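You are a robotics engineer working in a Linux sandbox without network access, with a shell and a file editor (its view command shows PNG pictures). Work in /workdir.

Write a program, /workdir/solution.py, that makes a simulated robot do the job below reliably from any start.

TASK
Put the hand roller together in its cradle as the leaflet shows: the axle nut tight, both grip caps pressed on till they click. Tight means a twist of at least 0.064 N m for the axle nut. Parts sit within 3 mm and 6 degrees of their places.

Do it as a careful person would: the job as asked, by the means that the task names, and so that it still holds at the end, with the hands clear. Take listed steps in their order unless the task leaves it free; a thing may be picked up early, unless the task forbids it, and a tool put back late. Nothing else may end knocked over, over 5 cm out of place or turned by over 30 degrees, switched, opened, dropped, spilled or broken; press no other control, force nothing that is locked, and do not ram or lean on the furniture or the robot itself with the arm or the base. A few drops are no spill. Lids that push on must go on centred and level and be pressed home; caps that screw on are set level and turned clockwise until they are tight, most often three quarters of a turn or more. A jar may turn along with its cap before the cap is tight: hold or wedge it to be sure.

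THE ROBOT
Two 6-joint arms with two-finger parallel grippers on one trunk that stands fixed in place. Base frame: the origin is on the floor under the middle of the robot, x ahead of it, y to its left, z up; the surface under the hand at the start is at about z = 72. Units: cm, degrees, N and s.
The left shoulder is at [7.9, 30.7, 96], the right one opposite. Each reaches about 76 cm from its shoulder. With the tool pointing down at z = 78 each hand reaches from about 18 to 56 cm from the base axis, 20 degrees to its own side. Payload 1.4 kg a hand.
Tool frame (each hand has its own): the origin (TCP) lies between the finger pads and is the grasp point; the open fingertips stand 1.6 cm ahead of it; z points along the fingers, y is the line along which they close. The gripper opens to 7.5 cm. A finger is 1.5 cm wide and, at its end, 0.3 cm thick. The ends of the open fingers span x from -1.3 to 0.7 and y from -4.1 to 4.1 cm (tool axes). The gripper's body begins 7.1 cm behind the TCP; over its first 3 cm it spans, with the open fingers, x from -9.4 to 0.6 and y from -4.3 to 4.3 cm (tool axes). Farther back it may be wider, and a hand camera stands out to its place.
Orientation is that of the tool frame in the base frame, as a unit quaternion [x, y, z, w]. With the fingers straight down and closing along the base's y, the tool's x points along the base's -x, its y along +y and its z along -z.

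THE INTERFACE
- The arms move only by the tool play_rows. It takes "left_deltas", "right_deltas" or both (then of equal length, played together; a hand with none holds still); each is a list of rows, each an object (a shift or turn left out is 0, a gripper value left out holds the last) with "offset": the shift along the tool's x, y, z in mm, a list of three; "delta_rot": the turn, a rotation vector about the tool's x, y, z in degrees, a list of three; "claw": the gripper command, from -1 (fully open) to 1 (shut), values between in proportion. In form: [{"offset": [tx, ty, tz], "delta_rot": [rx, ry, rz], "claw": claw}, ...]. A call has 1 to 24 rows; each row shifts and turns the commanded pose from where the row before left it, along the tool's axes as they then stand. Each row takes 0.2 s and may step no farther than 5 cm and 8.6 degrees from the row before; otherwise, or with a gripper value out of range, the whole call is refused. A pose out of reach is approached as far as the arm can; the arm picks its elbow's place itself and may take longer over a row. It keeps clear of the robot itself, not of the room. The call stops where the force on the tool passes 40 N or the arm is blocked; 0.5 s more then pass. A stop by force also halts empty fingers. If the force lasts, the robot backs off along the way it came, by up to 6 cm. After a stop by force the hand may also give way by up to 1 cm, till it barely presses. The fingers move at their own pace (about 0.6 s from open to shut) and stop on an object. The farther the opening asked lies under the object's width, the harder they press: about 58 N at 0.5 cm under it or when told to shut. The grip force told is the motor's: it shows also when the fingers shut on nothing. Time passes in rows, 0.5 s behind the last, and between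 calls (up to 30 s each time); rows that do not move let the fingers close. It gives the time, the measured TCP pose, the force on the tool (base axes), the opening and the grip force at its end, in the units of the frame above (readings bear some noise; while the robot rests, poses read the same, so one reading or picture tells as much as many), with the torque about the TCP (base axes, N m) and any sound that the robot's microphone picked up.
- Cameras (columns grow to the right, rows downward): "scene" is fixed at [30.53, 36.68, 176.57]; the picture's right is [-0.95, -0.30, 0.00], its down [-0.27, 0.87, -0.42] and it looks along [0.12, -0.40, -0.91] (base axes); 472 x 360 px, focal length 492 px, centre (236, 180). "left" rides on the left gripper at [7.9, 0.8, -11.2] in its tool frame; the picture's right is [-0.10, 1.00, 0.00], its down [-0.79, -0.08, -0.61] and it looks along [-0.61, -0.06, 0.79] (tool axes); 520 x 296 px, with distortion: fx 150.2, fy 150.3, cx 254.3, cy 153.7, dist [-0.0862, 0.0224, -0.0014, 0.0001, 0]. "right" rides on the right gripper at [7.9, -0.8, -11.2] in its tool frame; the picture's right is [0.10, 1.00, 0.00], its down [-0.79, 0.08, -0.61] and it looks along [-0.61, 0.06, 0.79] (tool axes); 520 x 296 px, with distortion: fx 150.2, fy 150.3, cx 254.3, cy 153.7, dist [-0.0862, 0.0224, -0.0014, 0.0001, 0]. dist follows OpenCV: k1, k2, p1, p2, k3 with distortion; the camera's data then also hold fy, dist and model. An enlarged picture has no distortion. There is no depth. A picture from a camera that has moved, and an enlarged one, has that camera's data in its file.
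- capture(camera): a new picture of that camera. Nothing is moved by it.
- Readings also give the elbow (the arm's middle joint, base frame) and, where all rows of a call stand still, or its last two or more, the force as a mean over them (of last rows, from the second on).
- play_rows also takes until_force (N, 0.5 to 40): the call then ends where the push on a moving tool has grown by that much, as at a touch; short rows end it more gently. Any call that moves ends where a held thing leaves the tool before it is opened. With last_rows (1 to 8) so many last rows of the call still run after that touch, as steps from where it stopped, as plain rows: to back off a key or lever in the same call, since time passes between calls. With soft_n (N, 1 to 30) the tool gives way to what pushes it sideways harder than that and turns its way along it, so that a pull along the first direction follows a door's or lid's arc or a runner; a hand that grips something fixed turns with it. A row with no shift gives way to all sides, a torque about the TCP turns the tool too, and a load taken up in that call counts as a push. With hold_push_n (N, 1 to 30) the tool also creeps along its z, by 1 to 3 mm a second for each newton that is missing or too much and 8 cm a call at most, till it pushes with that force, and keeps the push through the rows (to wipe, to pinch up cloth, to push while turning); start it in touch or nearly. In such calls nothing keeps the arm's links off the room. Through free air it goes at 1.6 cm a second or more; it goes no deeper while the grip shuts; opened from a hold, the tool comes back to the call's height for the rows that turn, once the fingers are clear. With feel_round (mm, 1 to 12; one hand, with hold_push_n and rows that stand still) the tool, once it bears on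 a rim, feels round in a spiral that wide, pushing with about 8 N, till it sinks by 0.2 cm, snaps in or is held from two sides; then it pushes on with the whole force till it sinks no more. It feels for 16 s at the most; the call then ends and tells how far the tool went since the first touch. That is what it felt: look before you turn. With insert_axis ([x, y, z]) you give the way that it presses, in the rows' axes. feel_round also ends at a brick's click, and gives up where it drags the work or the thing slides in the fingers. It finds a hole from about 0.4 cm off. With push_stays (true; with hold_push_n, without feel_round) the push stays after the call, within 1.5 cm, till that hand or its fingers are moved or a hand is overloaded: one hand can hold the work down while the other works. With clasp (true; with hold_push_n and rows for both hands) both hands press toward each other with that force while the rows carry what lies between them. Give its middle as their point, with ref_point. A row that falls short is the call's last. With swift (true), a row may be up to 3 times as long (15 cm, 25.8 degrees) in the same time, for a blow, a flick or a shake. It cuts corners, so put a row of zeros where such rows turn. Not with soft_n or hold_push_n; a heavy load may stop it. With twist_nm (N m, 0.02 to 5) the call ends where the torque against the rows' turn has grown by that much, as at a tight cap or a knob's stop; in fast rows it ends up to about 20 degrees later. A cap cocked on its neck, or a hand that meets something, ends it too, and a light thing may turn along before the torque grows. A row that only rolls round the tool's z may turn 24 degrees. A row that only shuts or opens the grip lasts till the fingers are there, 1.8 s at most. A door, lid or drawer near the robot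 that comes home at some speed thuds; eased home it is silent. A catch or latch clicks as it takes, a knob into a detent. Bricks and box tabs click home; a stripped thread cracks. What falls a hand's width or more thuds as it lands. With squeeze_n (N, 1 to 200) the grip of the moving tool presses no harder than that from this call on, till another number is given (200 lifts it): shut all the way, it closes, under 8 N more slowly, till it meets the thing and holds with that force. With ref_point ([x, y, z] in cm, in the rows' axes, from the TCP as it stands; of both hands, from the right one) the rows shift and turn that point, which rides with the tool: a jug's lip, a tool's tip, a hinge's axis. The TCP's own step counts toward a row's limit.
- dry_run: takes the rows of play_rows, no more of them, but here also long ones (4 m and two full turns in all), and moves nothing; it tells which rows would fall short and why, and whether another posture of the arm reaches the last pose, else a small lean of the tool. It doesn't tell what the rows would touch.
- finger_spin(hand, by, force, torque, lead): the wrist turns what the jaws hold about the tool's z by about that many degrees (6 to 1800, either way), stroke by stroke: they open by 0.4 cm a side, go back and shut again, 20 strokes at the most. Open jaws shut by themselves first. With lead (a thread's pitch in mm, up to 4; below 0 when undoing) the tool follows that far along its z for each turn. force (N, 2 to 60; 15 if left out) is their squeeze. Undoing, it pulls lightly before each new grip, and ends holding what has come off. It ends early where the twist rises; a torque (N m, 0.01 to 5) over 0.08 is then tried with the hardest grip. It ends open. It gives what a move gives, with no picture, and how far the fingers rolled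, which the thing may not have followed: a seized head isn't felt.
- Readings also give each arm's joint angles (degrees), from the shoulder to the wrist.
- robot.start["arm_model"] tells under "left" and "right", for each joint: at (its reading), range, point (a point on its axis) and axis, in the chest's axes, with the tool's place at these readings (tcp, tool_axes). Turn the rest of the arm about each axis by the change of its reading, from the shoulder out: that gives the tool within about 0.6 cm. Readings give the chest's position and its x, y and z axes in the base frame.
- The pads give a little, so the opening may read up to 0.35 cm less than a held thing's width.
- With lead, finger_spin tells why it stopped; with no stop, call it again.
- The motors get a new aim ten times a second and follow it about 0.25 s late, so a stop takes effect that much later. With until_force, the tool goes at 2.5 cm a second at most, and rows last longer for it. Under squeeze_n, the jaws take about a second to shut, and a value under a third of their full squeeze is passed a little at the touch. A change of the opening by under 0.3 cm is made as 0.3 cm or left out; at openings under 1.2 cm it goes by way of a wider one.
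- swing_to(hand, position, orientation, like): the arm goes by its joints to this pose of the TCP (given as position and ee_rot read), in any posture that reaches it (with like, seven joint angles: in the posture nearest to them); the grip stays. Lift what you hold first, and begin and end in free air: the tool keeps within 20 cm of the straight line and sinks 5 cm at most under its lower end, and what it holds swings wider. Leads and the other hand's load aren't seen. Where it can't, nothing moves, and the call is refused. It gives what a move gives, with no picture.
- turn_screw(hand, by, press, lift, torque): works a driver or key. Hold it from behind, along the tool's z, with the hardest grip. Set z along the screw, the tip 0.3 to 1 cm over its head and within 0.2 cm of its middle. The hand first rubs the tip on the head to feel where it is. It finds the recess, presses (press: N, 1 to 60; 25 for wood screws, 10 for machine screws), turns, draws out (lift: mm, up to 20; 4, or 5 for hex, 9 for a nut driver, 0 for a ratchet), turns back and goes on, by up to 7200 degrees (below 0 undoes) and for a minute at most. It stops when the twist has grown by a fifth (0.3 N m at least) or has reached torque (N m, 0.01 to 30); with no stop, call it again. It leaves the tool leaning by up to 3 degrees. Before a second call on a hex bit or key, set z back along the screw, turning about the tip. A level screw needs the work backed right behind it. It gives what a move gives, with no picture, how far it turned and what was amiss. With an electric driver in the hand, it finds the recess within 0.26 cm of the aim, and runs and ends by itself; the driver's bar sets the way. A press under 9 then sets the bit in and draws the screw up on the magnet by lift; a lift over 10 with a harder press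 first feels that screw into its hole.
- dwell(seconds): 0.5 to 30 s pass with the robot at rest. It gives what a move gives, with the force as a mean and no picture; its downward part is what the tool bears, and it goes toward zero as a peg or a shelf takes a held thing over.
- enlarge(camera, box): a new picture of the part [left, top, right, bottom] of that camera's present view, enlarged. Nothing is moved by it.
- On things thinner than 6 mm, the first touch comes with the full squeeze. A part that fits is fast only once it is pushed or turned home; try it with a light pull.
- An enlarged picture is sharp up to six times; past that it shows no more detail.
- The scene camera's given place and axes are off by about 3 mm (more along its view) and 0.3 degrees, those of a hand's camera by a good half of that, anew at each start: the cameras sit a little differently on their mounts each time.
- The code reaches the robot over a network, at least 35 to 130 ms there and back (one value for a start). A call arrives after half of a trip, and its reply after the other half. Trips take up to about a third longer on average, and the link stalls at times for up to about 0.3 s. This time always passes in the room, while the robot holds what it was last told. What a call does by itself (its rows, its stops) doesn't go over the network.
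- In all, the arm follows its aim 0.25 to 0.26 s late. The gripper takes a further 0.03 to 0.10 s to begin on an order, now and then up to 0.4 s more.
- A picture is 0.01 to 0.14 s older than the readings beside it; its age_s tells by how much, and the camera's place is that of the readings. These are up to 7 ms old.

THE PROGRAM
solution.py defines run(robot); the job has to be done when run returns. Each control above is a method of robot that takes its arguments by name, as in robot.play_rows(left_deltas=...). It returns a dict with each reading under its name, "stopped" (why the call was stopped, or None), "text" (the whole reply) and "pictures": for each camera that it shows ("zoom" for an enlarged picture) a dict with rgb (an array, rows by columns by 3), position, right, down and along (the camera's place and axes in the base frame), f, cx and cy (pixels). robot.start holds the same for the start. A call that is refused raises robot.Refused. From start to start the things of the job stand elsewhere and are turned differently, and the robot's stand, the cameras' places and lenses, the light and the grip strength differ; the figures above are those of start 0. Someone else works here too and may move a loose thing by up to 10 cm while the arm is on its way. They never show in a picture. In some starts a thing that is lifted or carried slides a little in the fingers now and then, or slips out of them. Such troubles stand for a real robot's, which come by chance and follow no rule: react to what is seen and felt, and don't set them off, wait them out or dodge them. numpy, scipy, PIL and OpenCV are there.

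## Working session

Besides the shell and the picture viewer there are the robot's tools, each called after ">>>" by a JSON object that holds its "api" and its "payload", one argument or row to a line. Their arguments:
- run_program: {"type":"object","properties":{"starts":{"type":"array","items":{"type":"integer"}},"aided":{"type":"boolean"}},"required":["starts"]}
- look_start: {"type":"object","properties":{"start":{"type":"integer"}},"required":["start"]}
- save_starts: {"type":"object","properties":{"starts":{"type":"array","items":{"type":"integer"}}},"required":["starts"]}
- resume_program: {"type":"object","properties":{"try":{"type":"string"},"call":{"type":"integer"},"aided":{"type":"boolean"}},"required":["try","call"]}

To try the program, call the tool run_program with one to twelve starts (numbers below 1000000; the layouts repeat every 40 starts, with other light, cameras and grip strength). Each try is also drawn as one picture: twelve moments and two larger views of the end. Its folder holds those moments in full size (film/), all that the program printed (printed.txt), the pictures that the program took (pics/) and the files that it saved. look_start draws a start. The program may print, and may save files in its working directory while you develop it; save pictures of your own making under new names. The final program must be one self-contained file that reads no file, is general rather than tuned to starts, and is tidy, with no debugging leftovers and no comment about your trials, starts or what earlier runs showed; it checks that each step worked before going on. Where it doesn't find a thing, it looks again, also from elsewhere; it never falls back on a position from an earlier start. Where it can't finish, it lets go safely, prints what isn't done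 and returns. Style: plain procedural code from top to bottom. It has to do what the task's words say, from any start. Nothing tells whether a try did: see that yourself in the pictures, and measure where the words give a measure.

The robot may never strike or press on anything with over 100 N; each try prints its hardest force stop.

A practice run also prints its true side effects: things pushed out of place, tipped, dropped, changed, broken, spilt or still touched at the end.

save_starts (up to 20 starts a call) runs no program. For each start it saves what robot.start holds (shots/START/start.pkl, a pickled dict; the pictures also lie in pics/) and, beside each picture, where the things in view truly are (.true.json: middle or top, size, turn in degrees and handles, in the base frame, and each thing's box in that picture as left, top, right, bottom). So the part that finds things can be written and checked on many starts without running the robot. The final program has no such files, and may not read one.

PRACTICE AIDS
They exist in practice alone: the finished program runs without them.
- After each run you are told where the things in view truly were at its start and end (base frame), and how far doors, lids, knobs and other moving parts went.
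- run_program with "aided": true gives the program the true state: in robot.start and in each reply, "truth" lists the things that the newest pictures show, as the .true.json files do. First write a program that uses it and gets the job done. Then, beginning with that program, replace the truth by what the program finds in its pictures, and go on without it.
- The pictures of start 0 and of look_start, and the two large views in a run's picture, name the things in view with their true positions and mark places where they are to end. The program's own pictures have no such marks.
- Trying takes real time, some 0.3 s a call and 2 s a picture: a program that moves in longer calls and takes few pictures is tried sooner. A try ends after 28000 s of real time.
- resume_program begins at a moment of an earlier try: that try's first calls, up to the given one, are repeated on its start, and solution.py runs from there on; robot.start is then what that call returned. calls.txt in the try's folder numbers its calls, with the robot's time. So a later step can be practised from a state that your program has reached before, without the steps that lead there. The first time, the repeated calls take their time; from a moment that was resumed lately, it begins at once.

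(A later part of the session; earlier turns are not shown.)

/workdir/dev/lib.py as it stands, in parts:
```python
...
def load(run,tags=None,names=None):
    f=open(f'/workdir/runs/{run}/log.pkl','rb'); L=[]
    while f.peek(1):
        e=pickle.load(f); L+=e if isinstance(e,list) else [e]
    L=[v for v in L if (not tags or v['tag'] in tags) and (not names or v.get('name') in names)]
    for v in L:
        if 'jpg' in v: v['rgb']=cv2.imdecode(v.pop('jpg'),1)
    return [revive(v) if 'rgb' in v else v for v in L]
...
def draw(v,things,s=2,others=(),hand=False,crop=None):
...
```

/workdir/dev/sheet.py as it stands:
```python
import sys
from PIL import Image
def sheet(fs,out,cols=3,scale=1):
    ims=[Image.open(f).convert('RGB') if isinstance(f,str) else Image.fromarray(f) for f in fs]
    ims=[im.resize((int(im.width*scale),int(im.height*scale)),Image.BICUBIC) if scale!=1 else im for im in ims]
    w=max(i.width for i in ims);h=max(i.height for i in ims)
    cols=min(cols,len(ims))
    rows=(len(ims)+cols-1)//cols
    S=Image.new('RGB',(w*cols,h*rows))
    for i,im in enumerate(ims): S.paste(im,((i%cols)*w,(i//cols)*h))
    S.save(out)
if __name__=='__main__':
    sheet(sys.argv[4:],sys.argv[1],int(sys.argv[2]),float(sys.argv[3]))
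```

>>> {"api": "run_program", "payload": {
  "starts": [21,23,25,61,63,65,67,69,48,49]
}}

```text
start 21: the program ran to its end; ended at 1853 s after 1396 calls; force stops 0; side effects: none; picture: runs/048_start21/film.png
truly, at the start (base frame, cm): nylon bush middle [31.3, -6.5, 73.3], turned 55.0 degrees; roller core middle [38.2, 11.6, 76.1], turned 162.0 degrees; rubber sleeve middle [25.2, 36.2, 76.1], turned -82.0 degrees; nylon bush middle [41.0, 32.0, 73.3], turned 90.0 degrees; wooden grip middle [34.2, -23.7, 73.7], turned -93.0 degrees; side arm middle [37.1, 22.9, 74.3], turned 173.0 degrees; axle nut middle [41.4, -7.9, 73.1], turned 25.0 degrees; grip cap middle [36.1, 7.2, 73.2], turned 36.0 degrees; grip cap middle [21.4, -16.6, 73.2], turned -164.0 degrees; roller frame middle [43.0, 6.3, 77.7], turned -90.0 degrees; project board middle [37.5, 8.0, 74.3], turned -90.0 degrees; hand roller leaflet middle [68.9, 3.8, 85.3], turned -96.0 degrees
truly, at the end (base frame, cm): nylon bush middle [43.0, 14.1, 73.6], turned 94.0 degrees; roller core middle [43.0, 14.1, 77.1], turned 175.0 degrees; rubber sleeve middle [43.1, 14.1, 77.1], turned -126.0 degrees; nylon bush middle [43.0, 14.1, 80.5], turned 70.0 degrees; wooden grip middle [43.0, 2.9, 77.1], turned -90.0 degrees; side arm middle [43.0, 6.3, 79.9], turned -90.0 degrees; axle nut middle [43.0, 14.1, 82.2], turned 155.0 degrees; grip cap middle [43.0, 6.3, 79.2], turned 86.0 degrees; grip cap middle [43.0, -0.5, 79.2], turned 34.0 degrees; roller frame middle [43.0, 6.4, 77.7], turned -90.0 degrees; project board middle [37.5, 8.0, 74.3], turned -90.0 degrees
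4  0.  ]
The roller is together, its nut tight and both caps clicked on.
REAL 2784 CPU 115 MEM 360

start 23: the program ran to its end; ended at 2750 s after 1754 calls; force stops 0; side effects: none; picture: runs/048_start23/film.png
truly, at the start (base frame, cm): nylon bush middle [48.0, 32.5, 73.3], turned 72.0 degrees; roller core middle [41.2, 32.8, 76.1], turned 48.0 degrees; rubber sleeve middle [44.8, 25.0, 76.1], turned -105.0 degrees; nylon bush middle [56.0, 27.0, 73.3], turned 90.0 degrees; wooden grip middle [53.9, -30.5, 73.7], turned 2.0 degrees; side arm middle [38.4, -2.8, 74.3], turned -127.0 degrees; axle nut middle [42.9, -29.1, 73.1], turned 113.0 degrees; grip cap middle [50.4, -5.5, 73.2], turned -47.0 degrees; grip cap middle [34.9, -23.7, 72.7], turned 84.0 degrees; project board middle [52.5, 3.0, 74.3], turned -90.0 degrees; roller frame middle [58.0, 1.3, 77.7], turned -90.0 degrees
truly, at the end (base frame, cm): nylon bush middle [58.1, 8.9, 73.6], turned 66.0 degrees; roller core middle [58.1, 8.9, 77.1], turned 26.0 degrees; rubber sleeve middle [58.2, 9.0, 77.1], turned 115.0 degrees; nylon bush middle [58.1, 8.9, 80.5], turned 61.0 degrees; wooden grip middle [58.0, -2.3, 77.1], turned 90.0 degrees; side arm middle [57.8, -1.0, 76.8], turned 50.0 degrees; axle nut middle [42.9, -29.1, 73.1], turned 113.0 degrees; grip cap middle [50.4, -5.5, 73.2], turned -47.0 degrees; grip cap middle [34.9, -23.7, 72.7], turned 84.0 degrees
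ng up: the arm could not be fitted
Not done: arm, nut, near cap, far cap
REAL 2835 CPU 468 MEM 389

start 25: the program ran to its end; ended at 2610 s after 2077 calls; force stops 0; side effects: none; picture: runs/048_start25/film.png
truly, at the start (base frame, cm): nylon bush middle [48.2, 28.5, 73.3], turned 94.0 degrees; roller core middle [38.0, 17.3, 76.1], turned 129.0 degrees; rubber sleeve middle [55.2, 19.0, 76.1], turned 165.0 degrees; nylon bush middle [56.0, 32.0, 73.3], turned 90.0 degrees; wooden grip middle [36.9, -15.1, 73.7], turned 105.0 degrees; side arm middle [43.5, 7.3, 75.1], turned -90.0 degrees; axle nut middle [36.5, 12.0, 73.1], turned -88.0 degrees; grip cap middle [42.2, 18.5, 73.2], turned -9.0 degrees; grip cap middle [48.2, -21.2, 73.2], turned 149.0 degrees; project board middle [52.5, 8.0, 74.3], turned -90.0 degrees; roller frame middle [58.0, 6.3, 77.7], turned -90.0 degrees
truly, at the end (base frame, cm): nylon bush middle [58.1, 14.0, 73.6], turned 50.0 degrees; roller core middle [58.0, 14.0, 77.1], turned 134.0 degrees; rubber sleeve middle [58.1, 14.0, 77.1], turned 170.0 degrees; nylon bush middle [58.0, 14.0, 80.5], turned 63.0 degrees; wooden grip middle [58.0, 2.8, 77.1], turned 90.0 degrees; side arm middle [58.0, 6.3, 79.9], turned -91.0 degrees; axle nut middle [58.0, 14.0, 82.2], turned -90.0 degrees; grip cap middle [52.9, -16.7, 73.3], turned -66.0 degrees; grip cap middle [58.0, 6.2, 79.3], turned -152.0 degrees
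09 lag 0.16 [ 1.11 -0.13] [0.6 0.  2.2] 1.35
Not done: near cap, far cap
REAL 4277 CPU 298 MEM 353

start 61: the program ran to its end; ended at 1449 s after 1132 calls; force stops 0; side effects: none; picture: runs/048_start61/film.png
truly, at the start (base frame, cm): nylon bush middle [31.3, -6.5, 73.3], turned 55.0 degrees; roller core middle [38.2, 11.6, 76.1], turned 162.0 degrees; rubber sleeve middle [25.2, 36.2, 76.1], turned -82.0 degrees; nylon bush middle [41.0, 32.0, 73.3], turned 90.0 degrees; wooden grip middle [34.2, -23.7, 73.7], turned -93.0 degrees; side arm middle [37.0, 23.0, 74.3], turned 173.0 degrees; axle nut middle [41.4, -7.9, 73.1], turned 25.0 degrees; grip cap middle [36.1, 7.2, 73.2], turned 36.0 degrees; grip cap middle [21.4, -16.6, 73.2], turned -164.0 degrees; roller frame middle [43.0, 6.3, 77.7], turned -90.0 degrees; project board middle [37.5, 8.0, 74.3], turned -90.0 degrees; hand roller leaflet middle [68.9, 3.8, 85.3], turned -96.0 degrees
truly, at the end (base frame, cm): nylon bush middle [43.0, 14.1, 73.6], turned 88.0 degrees; roller core middle [43.0, 14.1, 77.1], turned 178.0 degrees; rubber sleeve middle [43.1, 14.1, 77.1], turned -125.0 degrees; nylon bush middle [43.0, 14.1, 80.5], turned 69.0 degrees; wooden grip middle [43.0, 2.9, 77.1], turned -90.0 degrees; side arm middle [43.0, 6.4, 79.9], turned -90.0 degrees; axle nut middle [43.0, 14.1, 82.2], turned 160.0 degrees; grip cap middle [43.0, -0.5, 79.2], turned 144.0 degrees; grip cap middle [43.0, 6.3, 79.2], turned -143.0 degrees; roller frame middle [43.0, 6.4, 77.7], turned -90.0 degrees; project board middle [37.5, 8.1, 74.3], turned -90.0 degrees
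02  0.05]
The roller is together, its nut tight and both caps clicked on.
REAL 2591 CPU 94 MEM 355

start 63: the program ran to its end; ended at 1619 s after 1247 calls; force stops 0; side effects: none; picture: runs/048_start63/film.png
truly, at the start (base frame, cm): nylon bush middle [48.0, 32.5, 73.3], turned 72.0 degrees; roller core middle [41.2, 32.8, 76.1], turned 48.0 degrees; rubber sleeve middle [44.8, 25.0, 76.1], turned -105.0 degrees; nylon bush middle [56.0, 27.0, 73.3], turned 90.0 degrees; wooden grip middle [53.9, -30.5, 73.7], turned 2.0 degrees; side arm middle [38.4, -2.8, 74.3], turned -127.0 degrees; axle nut middle [42.9, -29.1, 73.1], turned 113.0 degrees; grip cap middle [50.4, -5.5, 73.2], turned -47.0 degrees; grip cap middle [34.9, -23.7, 72.7], turned 84.0 degrees; project board middle [52.5, 3.0, 74.3], turned -90.0 degrees; roller frame middle [58.0, 1.3, 77.7], turned -90.0 degrees
truly, at the end (base frame, cm): nylon bush middle [58.1, 8.9, 73.6], turned 30.0 degrees; roller core middle [58.1, 8.9, 77.1], turned 23.0 degrees; rubber sleeve middle [58.1, 9.0, 77.1], turned -121.0 degrees; nylon bush middle [58.1, 8.9, 80.5], turned 90.0 degrees; wooden grip middle [58.1, -2.2, 77.1], turned 90.0 degrees; side arm middle [58.1, 1.1, 79.9], turned -90.0 degrees; axle nut middle [58.1, 8.9, 82.2], turned 153.0 degrees; grip cap middle [58.1, 1.1, 79.2], turned -42.0 degrees; grip cap middle [58.1, -5.7, 79.2], turned -134.0 degrees
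   0.06]
The roller is together, its nut tight and both caps clicked on.
REAL 2960 CPU 141 MEM 371

start 65: the program ran to its end; ended at 1490 s after 1156 calls; force stops 0; side effects: none; picture: runs/048_start65/film.png
truly, at the start (base frame, cm): nylon bush middle [48.2, 28.5, 73.3], turned 94.0 degrees; roller core middle [38.0, 17.3, 76.1], turned 129.0 degrees; rubber sleeve middle [55.2, 19.0, 76.1], turned 165.0 degrees; nylon bush middle [56.0, 32.0, 73.3], turned 90.0 degrees; wooden grip middle [36.9, -15.1, 73.7], turned 105.0 degrees; side arm middle [43.5, 7.3, 75.1], turned -90.0 degrees; axle nut middle [36.5, 12.0, 73.1], turned -88.0 degrees; grip cap middle [42.2, 18.5, 73.2], turned -9.0 degrees; project board middle [52.5, 8.0, 74.3], turned -90.0 degrees; roller frame middle [58.0, 6.3, 77.7], turned -90.0 degrees
truly, at the end (base frame, cm): roller core middle [58.0, 14.0, 77.1], turned 130.0 degrees; rubber sleeve middle [58.0, 14.0, 77.1], turned 162.0 degrees; nylon bush middle [58.0, 14.0, 80.5], turned 82.0 degrees; wooden grip middle [58.1, 2.8, 77.1], turned 90.0 degrees; side arm middle [58.0, 6.2, 79.9], turned -90.0 degrees; axle nut middle [58.0, 14.0, 82.2], turned -90.0 degrees; grip cap middle [58.0, 6.2, 79.2], turned -22.0 degrees; grip cap middle [58.0, -0.6, 79.2], turned 167.0 degrees
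1  -0.05]
The roller is together, its nut tight and both caps clicked on.
REAL 2724 CPU 95 MEM 356

start 67: the program ran to its end; ended at 2371 s after 2086 calls; force stops 0; side effects: none; picture: runs/048_start67/film.png
truly, at the start (base frame, cm): nylon bush middle [27.4, 11.1, 73.3], turned 103.0 degrees; roller core middle [46.1, 18.6, 76.1], turned 131.0 degrees; rubber sleeve middle [40.4, -6.5, 76.1], turned -137.0 degrees; nylon bush middle [46.0, 32.0, 73.3], turned 90.0 degrees; wooden grip middle [44.0, -22.9, 73.7], turned 111.0 degrees; side arm middle [40.5, 16.4, 74.3], turned -81.0 degrees; axle nut middle [25.7, -11.0, 73.0], turned -165.0 degrees; grip cap middle [30.7, -14.3, 73.2], turned 46.0 degrees; grip cap middle [36.2, -26.9, 73.2], turned 113.0 degrees; roller frame middle [48.0, 6.3, 77.7], turned -90.0 degrees; project board middle [42.5, 8.0, 74.3], turned -90.0 degrees
truly, at the end (base frame, cm): nylon bush middle [48.1, 13.9, 73.6], turned 90.0 degrees; roller core middle [48.0, 14.0, 77.1], turned -147.0 degrees; rubber sleeve middle [48.0, 14.0, 77.1], turned -3.0 degrees; nylon bush middle [48.0, 14.0, 80.5], turned 125.0 degrees; wooden grip middle [48.0, 2.7, 77.1], turned -90.0 degrees; side arm middle [48.1, 6.3, 79.9], turned -90.0 degrees; axle nut middle [48.1, 13.9, 82.2], turned -93.0 degrees; grip cap middle [48.0, -0.7, 79.2], turned 163.0 degrees; grip cap middle [48.1, 6.1, 79.2], turned 152.0 degrees; project board middle [42.5, 8.0, 74.3], turned -90.0 degrees; roller frame middle [48.1, 6.2, 77.7], turned -90.0 degrees
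2  0.2 ]
The roller is together, its nut tight and both caps clicked on.
REAL 4178 CPU 155 MEM 354

start 69: the program ran to its end; ended at 1985 s after 1690 calls; force stops 0; side effects: none; picture: runs/048_start69/film.png
truly, at the start (base frame, cm): nylon bush middle [52.1, 22.7, 73.3], turned -80.0 degrees; roller core middle [41.6, 24.6, 76.1], turned 119.0 degrees; rubber sleeve middle [49.6, 37.8, 76.1], turned 119.0 degrees; nylon bush middle [61.0, 27.0, 73.3], turned 90.0 degrees; wooden grip middle [51.7, -31.6, 73.7], turned 174.0 degrees; side arm middle [47.2, 1.7, 74.3], turned -27.0 degrees; axle nut middle [56.3, 9.1, 73.1], turned -28.0 degrees; grip cap middle [42.3, -24.4, 73.2], turned -82.0 degrees; grip cap middle [61.3, -19.5, 73.2], turned -24.0 degrees; project board middle [57.5, 3.0, 74.3], turned -90.0 degrees
truly, at the end (base frame, cm): nylon bush middle [63.1, 9.0, 73.6], turned -119.0 degrees; roller core middle [63.1, 9.0, 77.1], turned 109.0 degrees; rubber sleeve middle [63.1, 9.0, 77.1], turned 85.0 degrees; nylon bush middle [63.1, 9.0, 80.5], turned 91.0 degrees; wooden grip middle [63.1, -2.2, 77.1], turned -89.0 degrees; side arm middle [63.0, 1.2, 79.9], turned -90.0 degrees; axle nut middle [63.0, 8.9, 82.2], turned -31.0 degrees; grip cap middle [63.1, -5.7, 79.2], turned -72.0 degrees; grip cap middle [63.1, 1.1, 79.2], turned 46.0 degrees
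3  0.01]
The roller is together, its nut tight and both caps clicked on.
REAL 3634 CPU 133 MEM 354

start 48: the program ran to its end; ended at 2079 s after 1721 calls; force stops 0; side effects: none; picture: runs/048_start48/film.png
truly, at the start (base frame, cm): nylon bush middle [59.6, -21.6, 73.3], turned -117.0 degrees; roller core middle [55.2, 27.2, 76.1], turned -179.0 degrees; rubber sleeve middle [55.9, 11.3, 76.1], turned 177.0 degrees; nylon bush middle [61.0, 17.0, 73.3], turned 90.0 degrees; wooden grip middle [45.1, -21.9, 73.7], turned -30.0 degrees; side arm middle [50.1, -6.8, 75.1], turned 13.0 degrees; axle nut middle [40.4, 8.2, 72.9], turned -49.0 degrees; project board middle [57.5, -7.0, 74.3], turned -90.0 degrees; roller frame middle [63.0, -8.7, 77.7], turned -90.0 degrees
truly, at the end (base frame, cm): rubber sleeve middle [62.9, -1.0, 77.1], turned 177.0 degrees; nylon bush middle [63.0, -1.0, 80.5], turned 77.0 degrees; wooden grip middle [63.1, -12.2, 77.1], turned 90.0 degrees; side arm middle [63.0, -8.7, 80.0], turned -89.0 degrees; axle nut middle [63.0, -1.0, 82.2], turned -160.0 degrees; grip cap middle [63.0, -8.8, 79.2], turned 91.0 degrees; grip cap middle [63.1, -15.6, 79.2], turned -176.0 degrees
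4  0.2 ]
The roller is together, its nut tight and both caps clicked on.
REAL 3631 CPU 126 MEM 354

start 49: the program ran to its end; ended at 2963 s after 2487 calls; force stops 0; side effects: none; picture: runs/048_start49/film.png
truly, at the start (base frame, cm): nylon bush middle [43.1, 13.8, 73.3], turned 16.0 degrees; roller core middle [43.9, 8.6, 76.1], turned 133.0 degrees; rubber sleeve middle [44.8, -1.1, 76.1], turned -47.0 degrees; nylon bush middle [61.0, 22.0, 73.3], turned 90.0 degrees; wooden grip middle [58.7, -35.7, 73.7], turned -30.0 degrees; side arm middle [53.2, -3.2, 74.5], turned -110.0 degrees; axle nut middle [50.2, -37.0, 73.1], turned 177.0 degrees; grip cap middle [43.0, -29.0, 73.2], turned -45.0 degrees; grip cap middle [46.5, -24.7, 73.2], turned 88.0 degrees
truly, at the end (base frame, cm): nylon bush middle [63.0, 3.9, 73.6], turned 9.0 degrees; roller core middle [63.0, 3.9, 77.1], turned 135.0 degrees; rubber sleeve middle [63.1, 3.9, 77.1], turned -25.0 degrees; nylon bush middle [63.0, 3.9, 80.5], turned 72.0 degrees; wooden grip middle [63.1, -7.2, 77.1], turned 91.0 degrees; side arm middle [63.0, -3.8, 79.9], turned -90.0 degrees; axle nut middle [63.0, 3.9, 82.2], turned 80.0 degrees; grip cap middle [63.0, -3.9, 79.2], turned -10.0 degrees; grip cap middle [63.1, -10.7, 79.2], turned -79.0 degrees
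4 -0.04]
The roller is together, its nut tight and both caps clicked on.
REAL 4343 CPU 210 MEM 354
```

```bash
cd /workdir; for s in 21 23 25 61 63 65 67 69 48 49; do echo == $s; grep -n -E "Trying again|Giving up|While taking|Traceback|Error" runs/048_start$s/printed.txt | cut -c1-150; done
```

```text
== 21
105:Trying again: the left hand did not get there (stopped in row 6 (left hand): the held thing left the tool; the commanded pose is now the measured 
== 23
117:Trying again: the left hand did not get there (stopped in row 5 (left hand): the held thing left the tool; the commanded pose is now the measured 
271:Trying again: the sleeve does not go on
471:Trying again: the right hand did not get there (stopped in row 14 (right hand): the held thing left the tool; the commanded pose is now the measur
488:Trying again: the arm is nowhere to be seen
505:Trying again: the arm is nowhere to be seen
522:Trying again: the arm is nowhere to be seen
539:Trying again: the arm is nowhere to be seen
556:Trying again: the arm is nowhere to be seen
573:Trying again: the arm is nowhere to be seen
574:Giving up: the arm could not be fitted
== 25
447:Trying again: the near cap is not down on its seat
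479:Trying again: the left hand is held back by something
534:Trying again: the left hand is held back by something
609:Trying again: the left hand is held back by something
679:Trying again: the left hand is held back by something
801:Trying again: the left hand is held back by something
891:Trying again: the right hand is held back by something
892:Giving up: the near cap could not be fitted
== 61
== 63
== 65
20:Trying again: the lower bush is not where it was
== 67
268:Trying again: the sleeve does not go on
514:Trying again: the right hand did not get there (stopped in row 5 (right hand): the held thing left the tool; the commanded pose is now the measure
640:Trying again: the left hand is held back by something
661:Trying again: the left hand is held back by something
== 69
243:Trying again: the sleeve does not go on
== 48
393:Trying again: the left hand is held back by something
== 49
491:Trying again: the near cap is not down on its seat
538:Trying again: the right hand is held back by something
665:Trying again: the far cap does not go on
782:Trying again: the far cap is not down on its seat
813:Trying again: the right hand did not get there (None)
```

```bash
cd /workdir; grep -v -E "^\s*$" runs/048_start25/printed.txt | tail -150 | cut -c1-170 | grep -v " low " | tail -80; ls runs/048_start25 | head -30; tail -5 runs/048_start25/calls.txt | cut -c1-300
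```

```text
 2326 AHEAD left [-1.45  1.07  0.  ] [ 1.4 -1.2  3.3]
 2326 AHEAD left [-1.47  1.04  0.  ] [ 0.9 -1.1  1. ]
 2327 AHEAD left [-1.41  1.16  0.  ] [ 1.  -0.6  5.1]
 2327 lined up [0.05 0.16]
 2328 AHEAD left [-1.55  1.02  0.  ] [ 1.2 -1.5  4.7]
 2329 AHEAD left [-1.59  1.02  0.  ] [ 1.3 -0.2  4.2]
 2330 AHEAD left [-1.59  1.15  0.  ] [-7.4  3.5  5.8]
 2330 AHEAD left [-1.68  1.13  0.  ] [-7.6  4.1  5.9]
 2331 AHEAD left [-1.75  1.16  0.  ] [-1.7  0.3  5.9]
 2332 AHEAD left [-1.83  1.19  0.  ] [-2.   0.9  6.2]
 2332 hold 73 0.79 [ 0.76  0.16 -2.12] [ 0.16  0.18 -0.17] 1.31
 2332 caught at [0. 0.] [-0.07  0.06] [ 0.19 -0.1   1.25] [-0.06  0.04  1.34]
 2334 AHEAD left [-1.79  1.11  0.  ] [ 1.1 -0.9  2.1]
 2334 AHEAD left [-1.74  1.22  0.  ] [0.2 0.6 2.9]
 2335 AHEAD left [-1.75  1.18  0.  ] [-0.6 -0.1  3.2]
 2336 AHEAD left [-1.76  1.16  0.  ] [-0.6 -0.5  3.8]
 2337 AHEAD left [-1.75  1.15  0.  ] [-7.3  3.5  3.4]
 2338 AHEAD left [-1.78  1.09  0.  ] [-3.1  1.7  5.3]
 2338 AHEAD left [-1.77  1.14  0.  ] [-2.7  1.2  4.9]
 2339 AHEAD left [-1.79  1.13  0.  ] [ 0.6 -0.1  4.9]
 2340 AHEAD left [-1.81  1.12  0.  ] [-0.8  0.9  6.5]
 2340 lined up [0.05 0.23]
 2341 AHEAD left [-1.86  1.13  0.  ] [-1.4  0.1  5.8]
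 2341 AHEAD left [-1.9   1.15  0.  ] [-0.4  0.3  5.8]
Trying again: the left hand is held back by something
 2343 CHECKPOINT near cap 1871
 2347 AHEAD left [ 1.48 -0.86  0.  ] [-1.8  0.6 -0.7]
 2348 AHEAD left [ 1.59 -0.88  0.  ] [-1.4  1.2 -1.2]
 2374 frame 0.59 [ 5.55  5.97 -0.01] tilt 0.3 yaw -90.3
 2383 closely near cap 0.86 [-11.39  14.83   0.7 ] tilt 93.0 yaw -100.2 -> [-11.39  14.83   0.7 ] tilt 90.0 yaw -100.2
 2383 PLAN near cap False left -15.85 [-0.25  0.05 -0.97] [ 0.    0.26 -0.97] [-4.   9.4  0.7]
 2418 hover near cap 0.91 [-0.25 -0.03  0.05 -0.03 -0.18 -0.01]
 2425 at grasp [ 0.36  0.26 -0.75 -0.01  0.03 -0.03] [ 0.4  0.1 -0.2]
 2427 shut 1.31 13.70 [-0.3  0.3  0. ]
 2427 in fingers 0.69 [ 1.33 -0.19  0.44 -0.05 -0.26  0.05] [-0.51 -0.01  0.84]
 2429 hold 48 0.81 [ 1.09  0.21 -1.96] [ 0.05 -0.87 -0.15] 1.31
 2453 closely near cap 0.82 [-3.98 10.54  0.65] tilt 86.8 yaw -0.3 -> [-3.98 10.54  0.7 ] tilt 90.0 yaw -0.3
 2453 PLAN near cap False left -11.57 [ 0.    0.26 -0.97] [ 0.61 -0.35 -0.71] [-4.26 -4.85  0.35]
 2477 hover near cap 0.92 [-0.02  0.26 -0.26 -0.25  0.    0.  ]
 2481 at grasp [-0.15 -0.09 -0.79 -0.01  0.03 -0.03] [-2.1  0.5  1. ]
 2484 shut 1.31 14.10 [ 0.7  1.3 -0.9]
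 2484 in fingers 0.95 [ 0.57  0.16  0.26 -0.16 -0.01 -0.42] [0.62 0.04 1.15]
 2486 hold 8 0.84 [ 0.84  0.15 -1.46] [ 0.06 -0.82 -0.1 ] 1.31
 2511 closely near cap 0.97 [-4.03 -5.01  0.01] tilt 0.0 yaw -2.9 -> [-4.03 -5.01  0.  ] tilt 0.0 yaw -2.9
 2511 PLAN near cap True right -3.11 [ 0.56  0.43 -0.71] [ 0.55  0.45 -0.71] [ 5.5  -1.8   6.03]
 2529 hover near cap 0.95 [ 0.17  0.11 -0.02 -0.02 -0.01  0.  ]
 2534 at grasp [ 0.26  0.22  0.41 -0.02  0.02  0.01] [-1.5 -2.3  2.1]
 2537 shut 1.35 8.40 [-1.3 -0.8  0.1]
 2537 in fingers 0.74 [-0.02  0.79  0.35 -0.04  0.01 -0.  ] [ 0.96 -0.01  1.69]
 2539 hold 31 0.82 [ 0.03  0.04 -0.03] [-0.19  0.58  0.13] 1.35
 2543 hold 35 0.82 [ 0.02  0.04 -0.08] [-0.09 -0.03  0.09] 1.35
 2557 lined up [0.04 0.15]
 2562 hold 35 0.82 [ 0.29  0.09 -1.75] [-0.08  7.07  0.16] 1.37
 2562 caught at [0.06 0.01] [0. 0.] [0.32 0.22 1.24] [0.14 0.08 1.34]
 2570 AHEAD right [-1.22 -0.72  0.  ] [0.6 0.1 2.4]
 2571 AHEAD right [-1.26 -0.74  0.  ] [1.3 1.6 1.5]
 2572 AHEAD right [-1.3  -0.74  0.  ] [2.9 1.4 1.5]
 2573 AHEAD right [-1.33 -0.75  0.  ] [-0.6  0.6  2.1]
 2574 AHEAD right [-1.34 -0.78  0.  ] [1.5 0.4 2.3]
 2574 AHEAD right [-1.4  -0.75  0.  ] [-7.1 -4.   4.3]
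 2575 AHEAD right [-1.43 -0.82  0.  ] [2.  1.1 3. ]
 2576 AHEAD right [-1.49 -0.82  0.  ] [-1.1 -0.6  2.2]
 2577 AHEAD right [-1.54 -0.84  0.  ] [-1.4 -0.4  3.1]
 2578 AHEAD right [-1.59 -0.83  0.  ] [-2.4 -1.   3.4]
 2578 AHEAD right [-1.63 -0.86  0.  ] [1.3 0.3 2.5]
 2579 AHEAD right [-1.66 -0.89  0.  ] [1.4 0.9 2.8]
 2580 AHEAD right [-1.67 -0.92  0.  ] [-1.  -0.9  4.4]
 2580 lined up [0.07 0.14]
 2581 AHEAD right [-1.76 -0.82  0.  ] [-1.1 -0.1  3.4]
 2582 AHEAD right [-1.77 -0.86  0.  ] [-1.1 -0.4  3.2]
 2582 AHEAD right [-1.82 -0.87  0.  ] [ 0.5 -0.5  4.6]
 2583 AHEAD right [-1.81 -1.05  0.  ] [6.6 3.6 1.9]
 2584 AHEAD right [-1.89 -1.01  0.  ] [-0.3 -0.2  5.2]
 2585 AHEAD right [-1.95 -1.06  0.  ] [-3.5 -2.5  5.2]
Trying again: the right hand is held back by something
Giving up: the near cap could not be fitted
 2590 AHEAD right [1.37 0.96 0.  ] [-4.4 -3.2 -1.5]
 2591 AHEAD right [1.51 1.07 0.  ] [ 9.8  6.3 -1.8]
Not done: near cap, far cap
REAL 4277 CPU 298 MEM 353
calls.txt
film
film.png
log.pkl
pics
printed.txt
solution.py
state_1020.pkl
state_1135.pkl
state_1233.pkl
state_1429.pkl
state_153.pkl
state_1622.pkl
state_1871.pkl
state_231.pkl
state_314.pkl
state_408.pkl
state_481.pkl
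state_541.pkl
state_61.pkl
state_802.pkl
2073 2601.5 s play_rows
2074 2602.2 s play_rows
2075 2603.4 s play_rows
2076 2604.8 s play_rows
2077 2610.1 s play_rows
```

```bash
cd /workdir; sed -n 405,480p runs/048_start25/printed.txt | grep -v -E " low |AHEAD" | cut -c1-190; echo; sed -n 440,500p runs/048_start49/printed.txt | grep -v -E " low |AHEAD" | cut -c1-190
```

```text
 1221 hold 14 0.84 [ 0.21  0.   -0.42] [ 0.06 -0.66 -0.07] 1.37
 1221 caught at [0.03 0.07] [0.03 0.01] [0.14 0.19 0.86] [0.14 0.18 0.87]
 1227 lined up [0.04 0.01]
 1233 hold 14 0.84 [ 0.02 -0.   -0.12] [ 0.08 -0.38 -0.09] 1.37
 1233 caught at [-0.15 -0.06] [-0.13 -0.08] [0.24 0.14 0.98] [0.11 0.07 0.98]
 1249 lined up [0.06 0.03]
 1256 hold 1 0.88 [-0.09  0.01  0.02] [-0.1   0.69  0.11] 1.37
 1256 caught at [0.11 0.03] [ 0.09 -0.04] [0.1  0.12 0.89] [0.19 0.08 0.89]
 1267 lined up [0.08 0.06]
 1271 hold 2 0.85 [-0.28  0.04  0.67] [-0.19  3.25  0.24] 1.37
 1291 frame 0.77 [5.47 5.95 0.03] tilt 0.3 yaw -90.0
 1291 seated near cap [0.3  0.31 0.38 0.39 0.36 0.3  0.24 0.24 0.24 0.  ] [-0.21  0.    0.58]
Trying again: the near cap is not down on its seat
 1291 CHECKPOINT near cap 1020
 1304 surprise right 0 [ 0.31 -0.26 -0.65 -0.35 -0.54  0.16]
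 1305 frame 0.57 [5.51 5.94 0.02] tilt 0.2 yaw -89.8
 1305 seated near cap [0.25 0.26 0.37 0.35 0.34 0.17 0.14 0.2  0.13 0.  ] [0.08 0.07 0.42]
 1312 frame 0.56 [5.48 5.95 0.04] tilt 0.2 yaw -89.9
 1341 surprise left 0 [ 0.08 -0.61 -0.85 -0.57 -0.28  0.13]
 1364 search near cap 0.92 [-10.34  10.47   0.02] tilt 1.3 yaw 0.3
 1364 search far cap 0.63 [-22.41 -43.41  -0.38] tilt 22.7 yaw 2.6
 1376 closely near cap 0.95 [-10.32  10.47  -0.02] tilt 0.4 yaw 4.0 -> [-10.32  10.48   0.  ] tilt 0.0 yaw 4.0
 1376 PLAN near cap True left -1.36 [ 0.48 -0.14 -0.87] [ 0.43 -0.25 -0.87] [ 5.52 -1.85  6.04]
 1383 hover near cap 0.95 [ 0.03 -0.01 -0.08 -0.02  0.04  0.  ]
 1390 at grasp [ 0.38  0.46 -0.5   0.01  0.01  0.  ] [-2.1  1.1  0.2]
 1393 shut 1.33 14.80 [-0.3  1.   0.6]
 1393 in fingers 0.78 [-1.12  0.05  0.61 -0.06 -0.03  0.  ] [0.57 0.   1.73]
 1395 hold 1 0.94 [ 0.18  0.04 -0.45] [-0.07 -0.85  0.03] 1.33
 1399 hold 1 0.92 [ 0.1   0.01 -0.17] [-0.23  0.05  0.13] 1.33
Trying again: the left hand is held back by something
 1422 CHECKPOINT near cap 1135

 1457    nut grip [0.08 0.14] 2.02 [0.01, 0.11, -0.1]
 1459 NOTE 1029 stopped in row 5 (left hand): the torque grew by the amount asked; the commanded pose is now the measured one
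 1459    nut turn 10 stopped in row 5 (left hand): the torque grew by the amount asked; the commanded pose is now the measured one 1.95 [-0.12, -0.12, -0.05] [-5.8  3.7 -1. ] [ 0.02 -0.01 -0
 1462    to go 0.24 True True
 1466    nut grip [0.02 0.28] 2.05 [-0.04, -0.01, -0.05]
 1468 NOTE 1036 stopped in row 3 (left hand): the torque grew by the amount asked; the commanded pose is now the measured one
 1468    nut turn 5 stopped in row 3 (left hand): the torque grew by the amount asked; the commanded pose is now the measured one 1.95 [-0.08, -0.2, -0.05] [-6.2  3.6 -1.4] [-0.08 -0.03 -0.2
 1470    to go 0.15 True True
 1474    nut grip [0.06 0.11] 2.02 [-0.05, -0.1, -0.04]
 1475 NOTE 1042 stopped in row 4 (left hand): the torque grew by the amount asked; the commanded pose is now the measured one
 1475    nut turn 5 stopped in row 4 (left hand): the torque grew by the amount asked; the commanded pose is now the measured one 1.95 [-0.08, -0.13, -0.08] [-4.6  3.  -0.3] [-0.12 -0.01 -0.
 1478    to go 0.07 True True
 1489 frame 0.66 [ 5.51  5.94 -0.02] tilt 0.8 yaw -90.6
 1489 seated nut [0.68 0.61 0.45 0.35 0.18 0.37 0.4  0.24 0.21 0.  ] [-0.19 -0.04  0.01]
 1489 CHECKPOINT near cap 1058
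 1506 closely near cap 0.94 [-11.02 -22.72   0.  ] tilt 0.1 yaw 4.2 -> [-11.02 -22.72   0.  ] tilt 0.0 yaw 4.2
 1506 PLAN near cap True right -3.55 [ 0.71  0.05 -0.71] [ 0.61  0.34 -0.72] [ 5.51 -1.84  6.01]
 1514 hover near cap 0.91 [ 0.12 -0.08 -0.05  0.    0.01 -0.  ]
 1520 at grasp [ 0.45 -0.66  0.2  -0.   -0.01 -0.01] [ 0.1 -0.1  0.4]
 1523 shut 1.34 12.70 [ 0.2 -0.2  1.4]
 1523 in fingers 0.65 [-0.6  -0.9   0.7  -0.04 -0.06  0.  ] [ 0.71 -0.03  1.71]
 1525 hold 88 0.75 [-0.12  0.06 -0.07] [ 0.12 -1.77 -0.12] 1.34
 1534 surprise right 0 [ 4.68 -7.75 -5.06 -0.56  0.28 -0.08]
 1535 hold 1 0.92 [ 0.4  -0.04 -0.8 ] [-0.37  0.38  0.35] 1.34
 1536 hold 1 0.93 [ 0.36 -0.02 -0.74] [-0.03 -0.57  0.03] 1.34
 1536 caught at [ 0.15 -0.15] [0. 0.] [ 0.78 -0.34  3.23] [ 0.71 -0.38  3.26]
 1539 hold 1 0.96 [ 0.19 -0.01 -0.35] [-0.04 -0.22  0.04] 1.34
 1539 caught at [ 0.07 -0.07] [-0.07  0.07] [ 0.3  -0.12  2.29] [ 0.19 -0.06  2.3 ]
 1557 surprise right 0 [ 9.75 -3.65  5.87  0.17 -0.95  0.04]
 1558 surprise right 1 [-6.73  5.28 -8.06 -0.56  1.42 -0.01]
 1570 surprise right 0 [ 9.59 -5.34  0.12 -0.25 -0.18  0.02]
 1575 surprise right 0 [ 3.55 -0.01 -0.84 -0.02  0.33  0.06]
 1576 lined up [0.32 0.18]
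 1580 hold 1 0.88 [-0.29  0.06  0.69] [ 0.14  0.9  -0.14] 1.34
 1599 surprise right 0 [-2.53  1.67  0.83 -0.43  0.11 -0.03]
 1601 frame 0.70 [ 5.47  5.94 -0.01] tilt 0.5 yaw -89.9
 1601 seated near cap [0.4  0.29 0.16 0.33 0.34 0.26 0.23 0.22 0.19 0.  ] [-0.06  0.01 -0.07]
Trying again: the near cap is not down on its seat
 1601 CHECKPOINT near cap 1167
 1616 frame 0.59 [5.5  5.99 0.05] tilt 0.5 yaw -90.0
 1616 seated near cap [0.14 0.25 0.2  0.1  0.15 0.15 0.31 0.33 0.22 0.  ] [0.09 0.04 1.38]
 1626 frame 0.67 [5.44 5.94 0.04] tilt 0.2 yaw -89.7
 1639 surprise right 0 [-3.24 -2.51 -1.55 -0.08 -0.05 -0.01]
 1689 search near cap 0.95 [-14.53 -27.03   0.01] tilt 0.6 yaw 7.0
 1689 search far cap 0.94 [ 2.31 -1.51  1.22] tilt 179.4 yaw 14.0
 1708 closely near cap 0.95 [-14.53 -27.03  -0.  ] tilt 0.2 yaw 5.9 -> [-14.53 -27.03   0.  ] tilt 0.0 yaw 5.9
 1708 PLAN near cap True right -4.56 [ 0.7   0.07 -0.71] [ 0.66  0.25 -0.71] [ 5.5  -1.87  6.03]
```

```bash
cd /workdir; cat src/g_look.py; cat dev/view.py
```

```text
# ---------------------------------------------------------------- looking at things

GAZE = 20.0


def middle_of(name):
    return carry(things[name]["T"], SHAPES[things[name]["kind"]]["middle"])


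def others_than(*names):
    return [(t["kind"], t["T"]) for name, t in things.items() if name not in names]


def close_up(hand, points):
    """An enlarged picture that just takes in the points."""
    arm = arms[hand]
    lens = dict(T=tool(hand) @ arm["mount"], f=arm["lens"][0], centre=arm["lens"][1])
    pixels = project(lens, points)
    zoom = np.clip(np.min(arm["size"] / (np.ptp(pixels, axis=0) + 14)), 1.3, 6)
    return snap(hand, zoom, lens["T"][:3, 3] + 15 * rays(lens, (pixels.min(0) + pixels.max(0)) / 2))


def corners_of(name):
    return carry(things[name]["T"], SHAPES[things[name]["kind"]]["corners"])


def viewpoints(hand, target, distance, points):
    """Tool poses from which the camera sees the points, with how good each is."""
    eye, cloud, options = arms[hand]["mount"][:3, 3], obstacles(), []
    ray = turn("y", -GAZE) @ UP
    for azimuth in range(-165, 166, 15):
        for pitch in (-10, 0, 12, 25, 38, 50, 62):
            R = facing(azimuth, pitch)
            T = pose(target - R @ (eye + distance * ray), R)
            room = room_at(hand, T)
            if room > 0.8 and hand_gap(T, 7.5, cloud) > 2:
                hidden = hidden_by(hand_solids(7.5)[:5], T, points, carry(T, eye), 0.5)
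                hidden |= off_body(np.linspace(carry(T, eye), points, 20)).min(0) < 0.8
                for kind, place in others_than():
                    hidden |= hidden_by(SHAPES[kind]["solids"], place, points, carry(T, eye), -0.1)
                roll = abs(joints_for(hand, T)[0][5])
                options.append((min(room, 3) - 10 * hidden.mean() - 0.04 * abs(pitch - 18) - 0.5 * roll, azimuth, T))
    return options


def two_views(*subjects, distance=21):
    """A wide picture and a close one of each set of points, from each of two sides."""
    points = np.concatenate([s[np.linspace(0, len(s) - 1, 16).astype(int)] for s in subjects])
    target, pairs = (points.min(0) + points.max(0)) / 2, []
    for farther in (0, 5, 10):
        for hand in [] if pairs else HANDS:
            options = viewpoints(hand, target, distance + farther, points)
            pairs += [(a[0] + b[0] + 0.12 * min(b[1] - a[1], 75) + 3 * (not arms[hand]["parked"]), hand, a[2], b[2])
                      for a in options for b in options if 0 < b[1] - a[1] <= 90]
    if not pairs:
        raise Trouble("no place to look from")
    _, hand, *poses = max(pairs, key=lambda pair: pair[0])
    views = []
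    for T in sorted(poses, key=lambda T: angle_between(T[:3, 0], tool(hand)[:3, 0])):
        travel(hand, T)
        if arms[hand]["width"] < 7:
            open_to(hand, 7.5)
        views += [look(hand, 1.6, target)] + [close_up(hand, subject) for subject in subjects]
    return views


def refit(name, views, shift, degrees, reach=0.2, axes=None):
    """Pose of a thing from pictures, the share of its edges found, and the covariance."""
    kind, T = things[name]["kind"], things[name]["T"]
    spread = spread_of(shift, degrees, np.eye(3) if axes is None else axes)
    if SHAPES[kind]["round"]:
        level = np.eye(6) - np.outer(np.r_[0, 0, 0, T[:3, 2]], np.r_[0, 0, 0, T[:3, 2]]) * 0.999
        spread = level @ spread @ level
    squash = np.eye(4)
    for arm in arms.values():
        if arm["held"] == name and kind == "sleeve":
            squash[1, 1] = min((arm["width"] - 0.03) / 3.76, 1)
    T, share, cov = fit_shape(views, SHAPES[kind], T @ squash, spread, others_than(name, "fixtures"), reach)
    return T @ inverse(squash), share, cov


# ---------------------------------------------------------------- finding the mat

CRADLED = pose([5.5, 6.0, 0.0], turn("z", -90))


def sight_from(hand, place, pitch):
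    """The camera's pose by the mat's grid in a close picture and its outline in a wide one, and where that puts the mat."""
    goal = within_limits(hand, joints_for(hand, read_of(hand, pose(place, facing(0, pitch))))[0])
    follow(hand, sweep(hand, arms[hand]["read"], goal) + [goal])
    if not arms[hand]["calibrated"]:
        open_to(hand, 4.5)
        arms[hand]["calibrated"] = calibrate_mount(hand)
        open_to(hand, 7.5)
    wide = snap(hand, 1.25, carry(tool(hand), [0, 0, 12.0]))
    on_mat = np.argwhere(wide["inner"])[:, ::-1]
    if len(on_mat) < 1500:
        return None
    view = snap(hand, 2.2, on_plane(wide, np.median(on_mat, 0)[None], 0)[0])
    rough = grid_search(view, 8.8)
    if rough is None:
        return None
    middle = np.r_[mat_middle(wide, rough), 0]
    fit = grid_fit(view, shifted(rough, -middle), spread_of(1.0, 2.0))
    dbg_keep(view, 'sight')
    middle = middle - twist_between(view["T"], rough, view["tool"][:3, 3])[:3] * [1, 1, 0]
    return fit and dict(view=view, fit=fit, middle=middle, read=arms[hand]["read"])


def first_sights(hand):
    """Looks for the mat, then from over its own end of it, until two sights agree."""
    side, sights = 1 if hand == "left" else -1, []
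    arms[hand]["parked"] = False
    for x, y, height in ((38, 22, 20), (42, 14, 17), (34, 26, 17), (46, 24, 19), (40, 30, 15), (36, 18, 22)) * 2:
        place = np.array([x, y * side, height], float)
        if sights:
            place = np.minimum(sights[-1]["middle"] + [x - 50, (22 + y / 3) * side, height - 2], [44, 99, 18])
        sight = sight_from(hand, place, 10 if sights else 0)
        dbg('sight', hand, place, sight and sight["middle"])
        for earlier in sights if sight else []:
            if np.linalg.norm(sight["middle"] - earlier["middle"]) < 1.3:
                return earlier, sight
        sights += [sight] if sight else []
    raise Trouble("the mat cannot be seen")


def find_mat():
    things.update(frame=dict(kind="frame", T=CRADLED), fixtures=dict(kind="fixtures", T=np.eye(4)))
    sights = first_sights("left") + first_sights("right")
    middle = np.mean([sight["middle"] for sight in sights], 0)
    world["origin"] = world["origin"] + middle
    for sight in sights:
        hand = sight["view"]["hand"]
        fade_rest(hand, 20)
        arms[hand]["read"] = shifted(sight["read"], -middle)
        learn_from(dict(hand=hand, tool=tool(hand), T=tool(hand) @ arms[hand]["mount"]), sight["fit"])
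    dbg('boot', world["origin"])


def overview(shift):
    """Pictures from high above spots all over the mat, shifted along it, the nearer hand taking each."""
    views = []
    spots = [(x, y + shift) for k, y in enumerate(range(35, -36, -14)) for x in ((3, -14), (-14, 3))[k % 2]]
    for hand in sorted(HANDS, key=lambda hand: arms[hand]["parked"]):
        for x, y in spots:
            if (y + world["origin"][1] > 0) != (hand == "left"):
                continue
            target, options = np.array([x, y, 0.0]), []
            for pitch in range(-12, 40, 6):
                for azimuth in range(-45, 46, 15):
                    for distance in (28, 32):
                        R = facing(azimuth, pitch)
                        T = pose(target - R @ (arms[hand]["mount"][:3, 3] + distance * turn("y", -12) @ UP), R)
                        points = carry(T, hand_points(7.5))
                        if room_at(hand, T) > 1.5 and points[:, 2].min() > 12 and free_space(points) > 2:
                            options.append((abs(pitch + 3) + 0.2 * abs(azimuth) + distance, len(options), T))
            if options:
                travel(hand, min(options)[2])
                views.append(look(hand, 2.1, target))
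                dbg_keep(views[-1], 'survey')
    return views
from lib import *
run=sys.argv[1]; tags=sys.argv[2].split(','); names=sys.argv[3].split(',') if len(sys.argv)>3 and sys.argv[3] else None
L=load(run,tags,names)
if len(sys.argv)>4: L=eval('L[%s]'%sys.argv[4])
ims=[]
for v in L:
    if v.get('name') and v['fit'] is None: v['fit']=v['tool']@np.linalg.inv(LAST['tool'])@LAST['fit']
    else: LAST=v
    th=[(v['things'][v['name']]['kind'],v['fit'])] if v.get('name') else [(t['kind'],t['T']) for t in v.get('things',{}).values() if t['kind']!='fixtures']
    oth=[(t['kind'],t['T']) for k,t in v.get('things',{}).items() if k not in(v.get('name'),'fixtures')] if v.get('name') else ()
    im=draw(v,th,s=1,others=oth) if th else v['rgb'].copy(); cv2.putText(im,'%s %s %.0f'%(v['tag'],v.get('name'),v.get('time',0)),(3,12),0,0.45,(255,255,0)); ims.append(im)
print(len(ims)); sheet(ims[:12],'/workdir/pics/a.png',3)
```

```bash
cd /workdir/dev; cat > /tmp/v.py <<'E'
import sys; sys.path.insert(0,'/workdir/dev')
from lib import *
ims=[]
for run,t0,t1 in (('048_start25',1280,1310),('048_start49',1590,1620)):
    for v in load(run,['seat'],['near cap']):
        if t0<v['time']<t1:
            oth=[(t['kind'],t['T']) for k,t in v['things'].items() if k not in(v['name'],'fixtures')]
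            ims+= [v['rgb'].copy(), draw(v,[('cap',v['fit'])],s=1,others=oth)]
print(len(ims),ims[0].shape); sheet(ims[:16],'/workdir/pics/a.png',4)
E
python3 /tmp/v.py
```

```text
16 (295, 520, 3)
```

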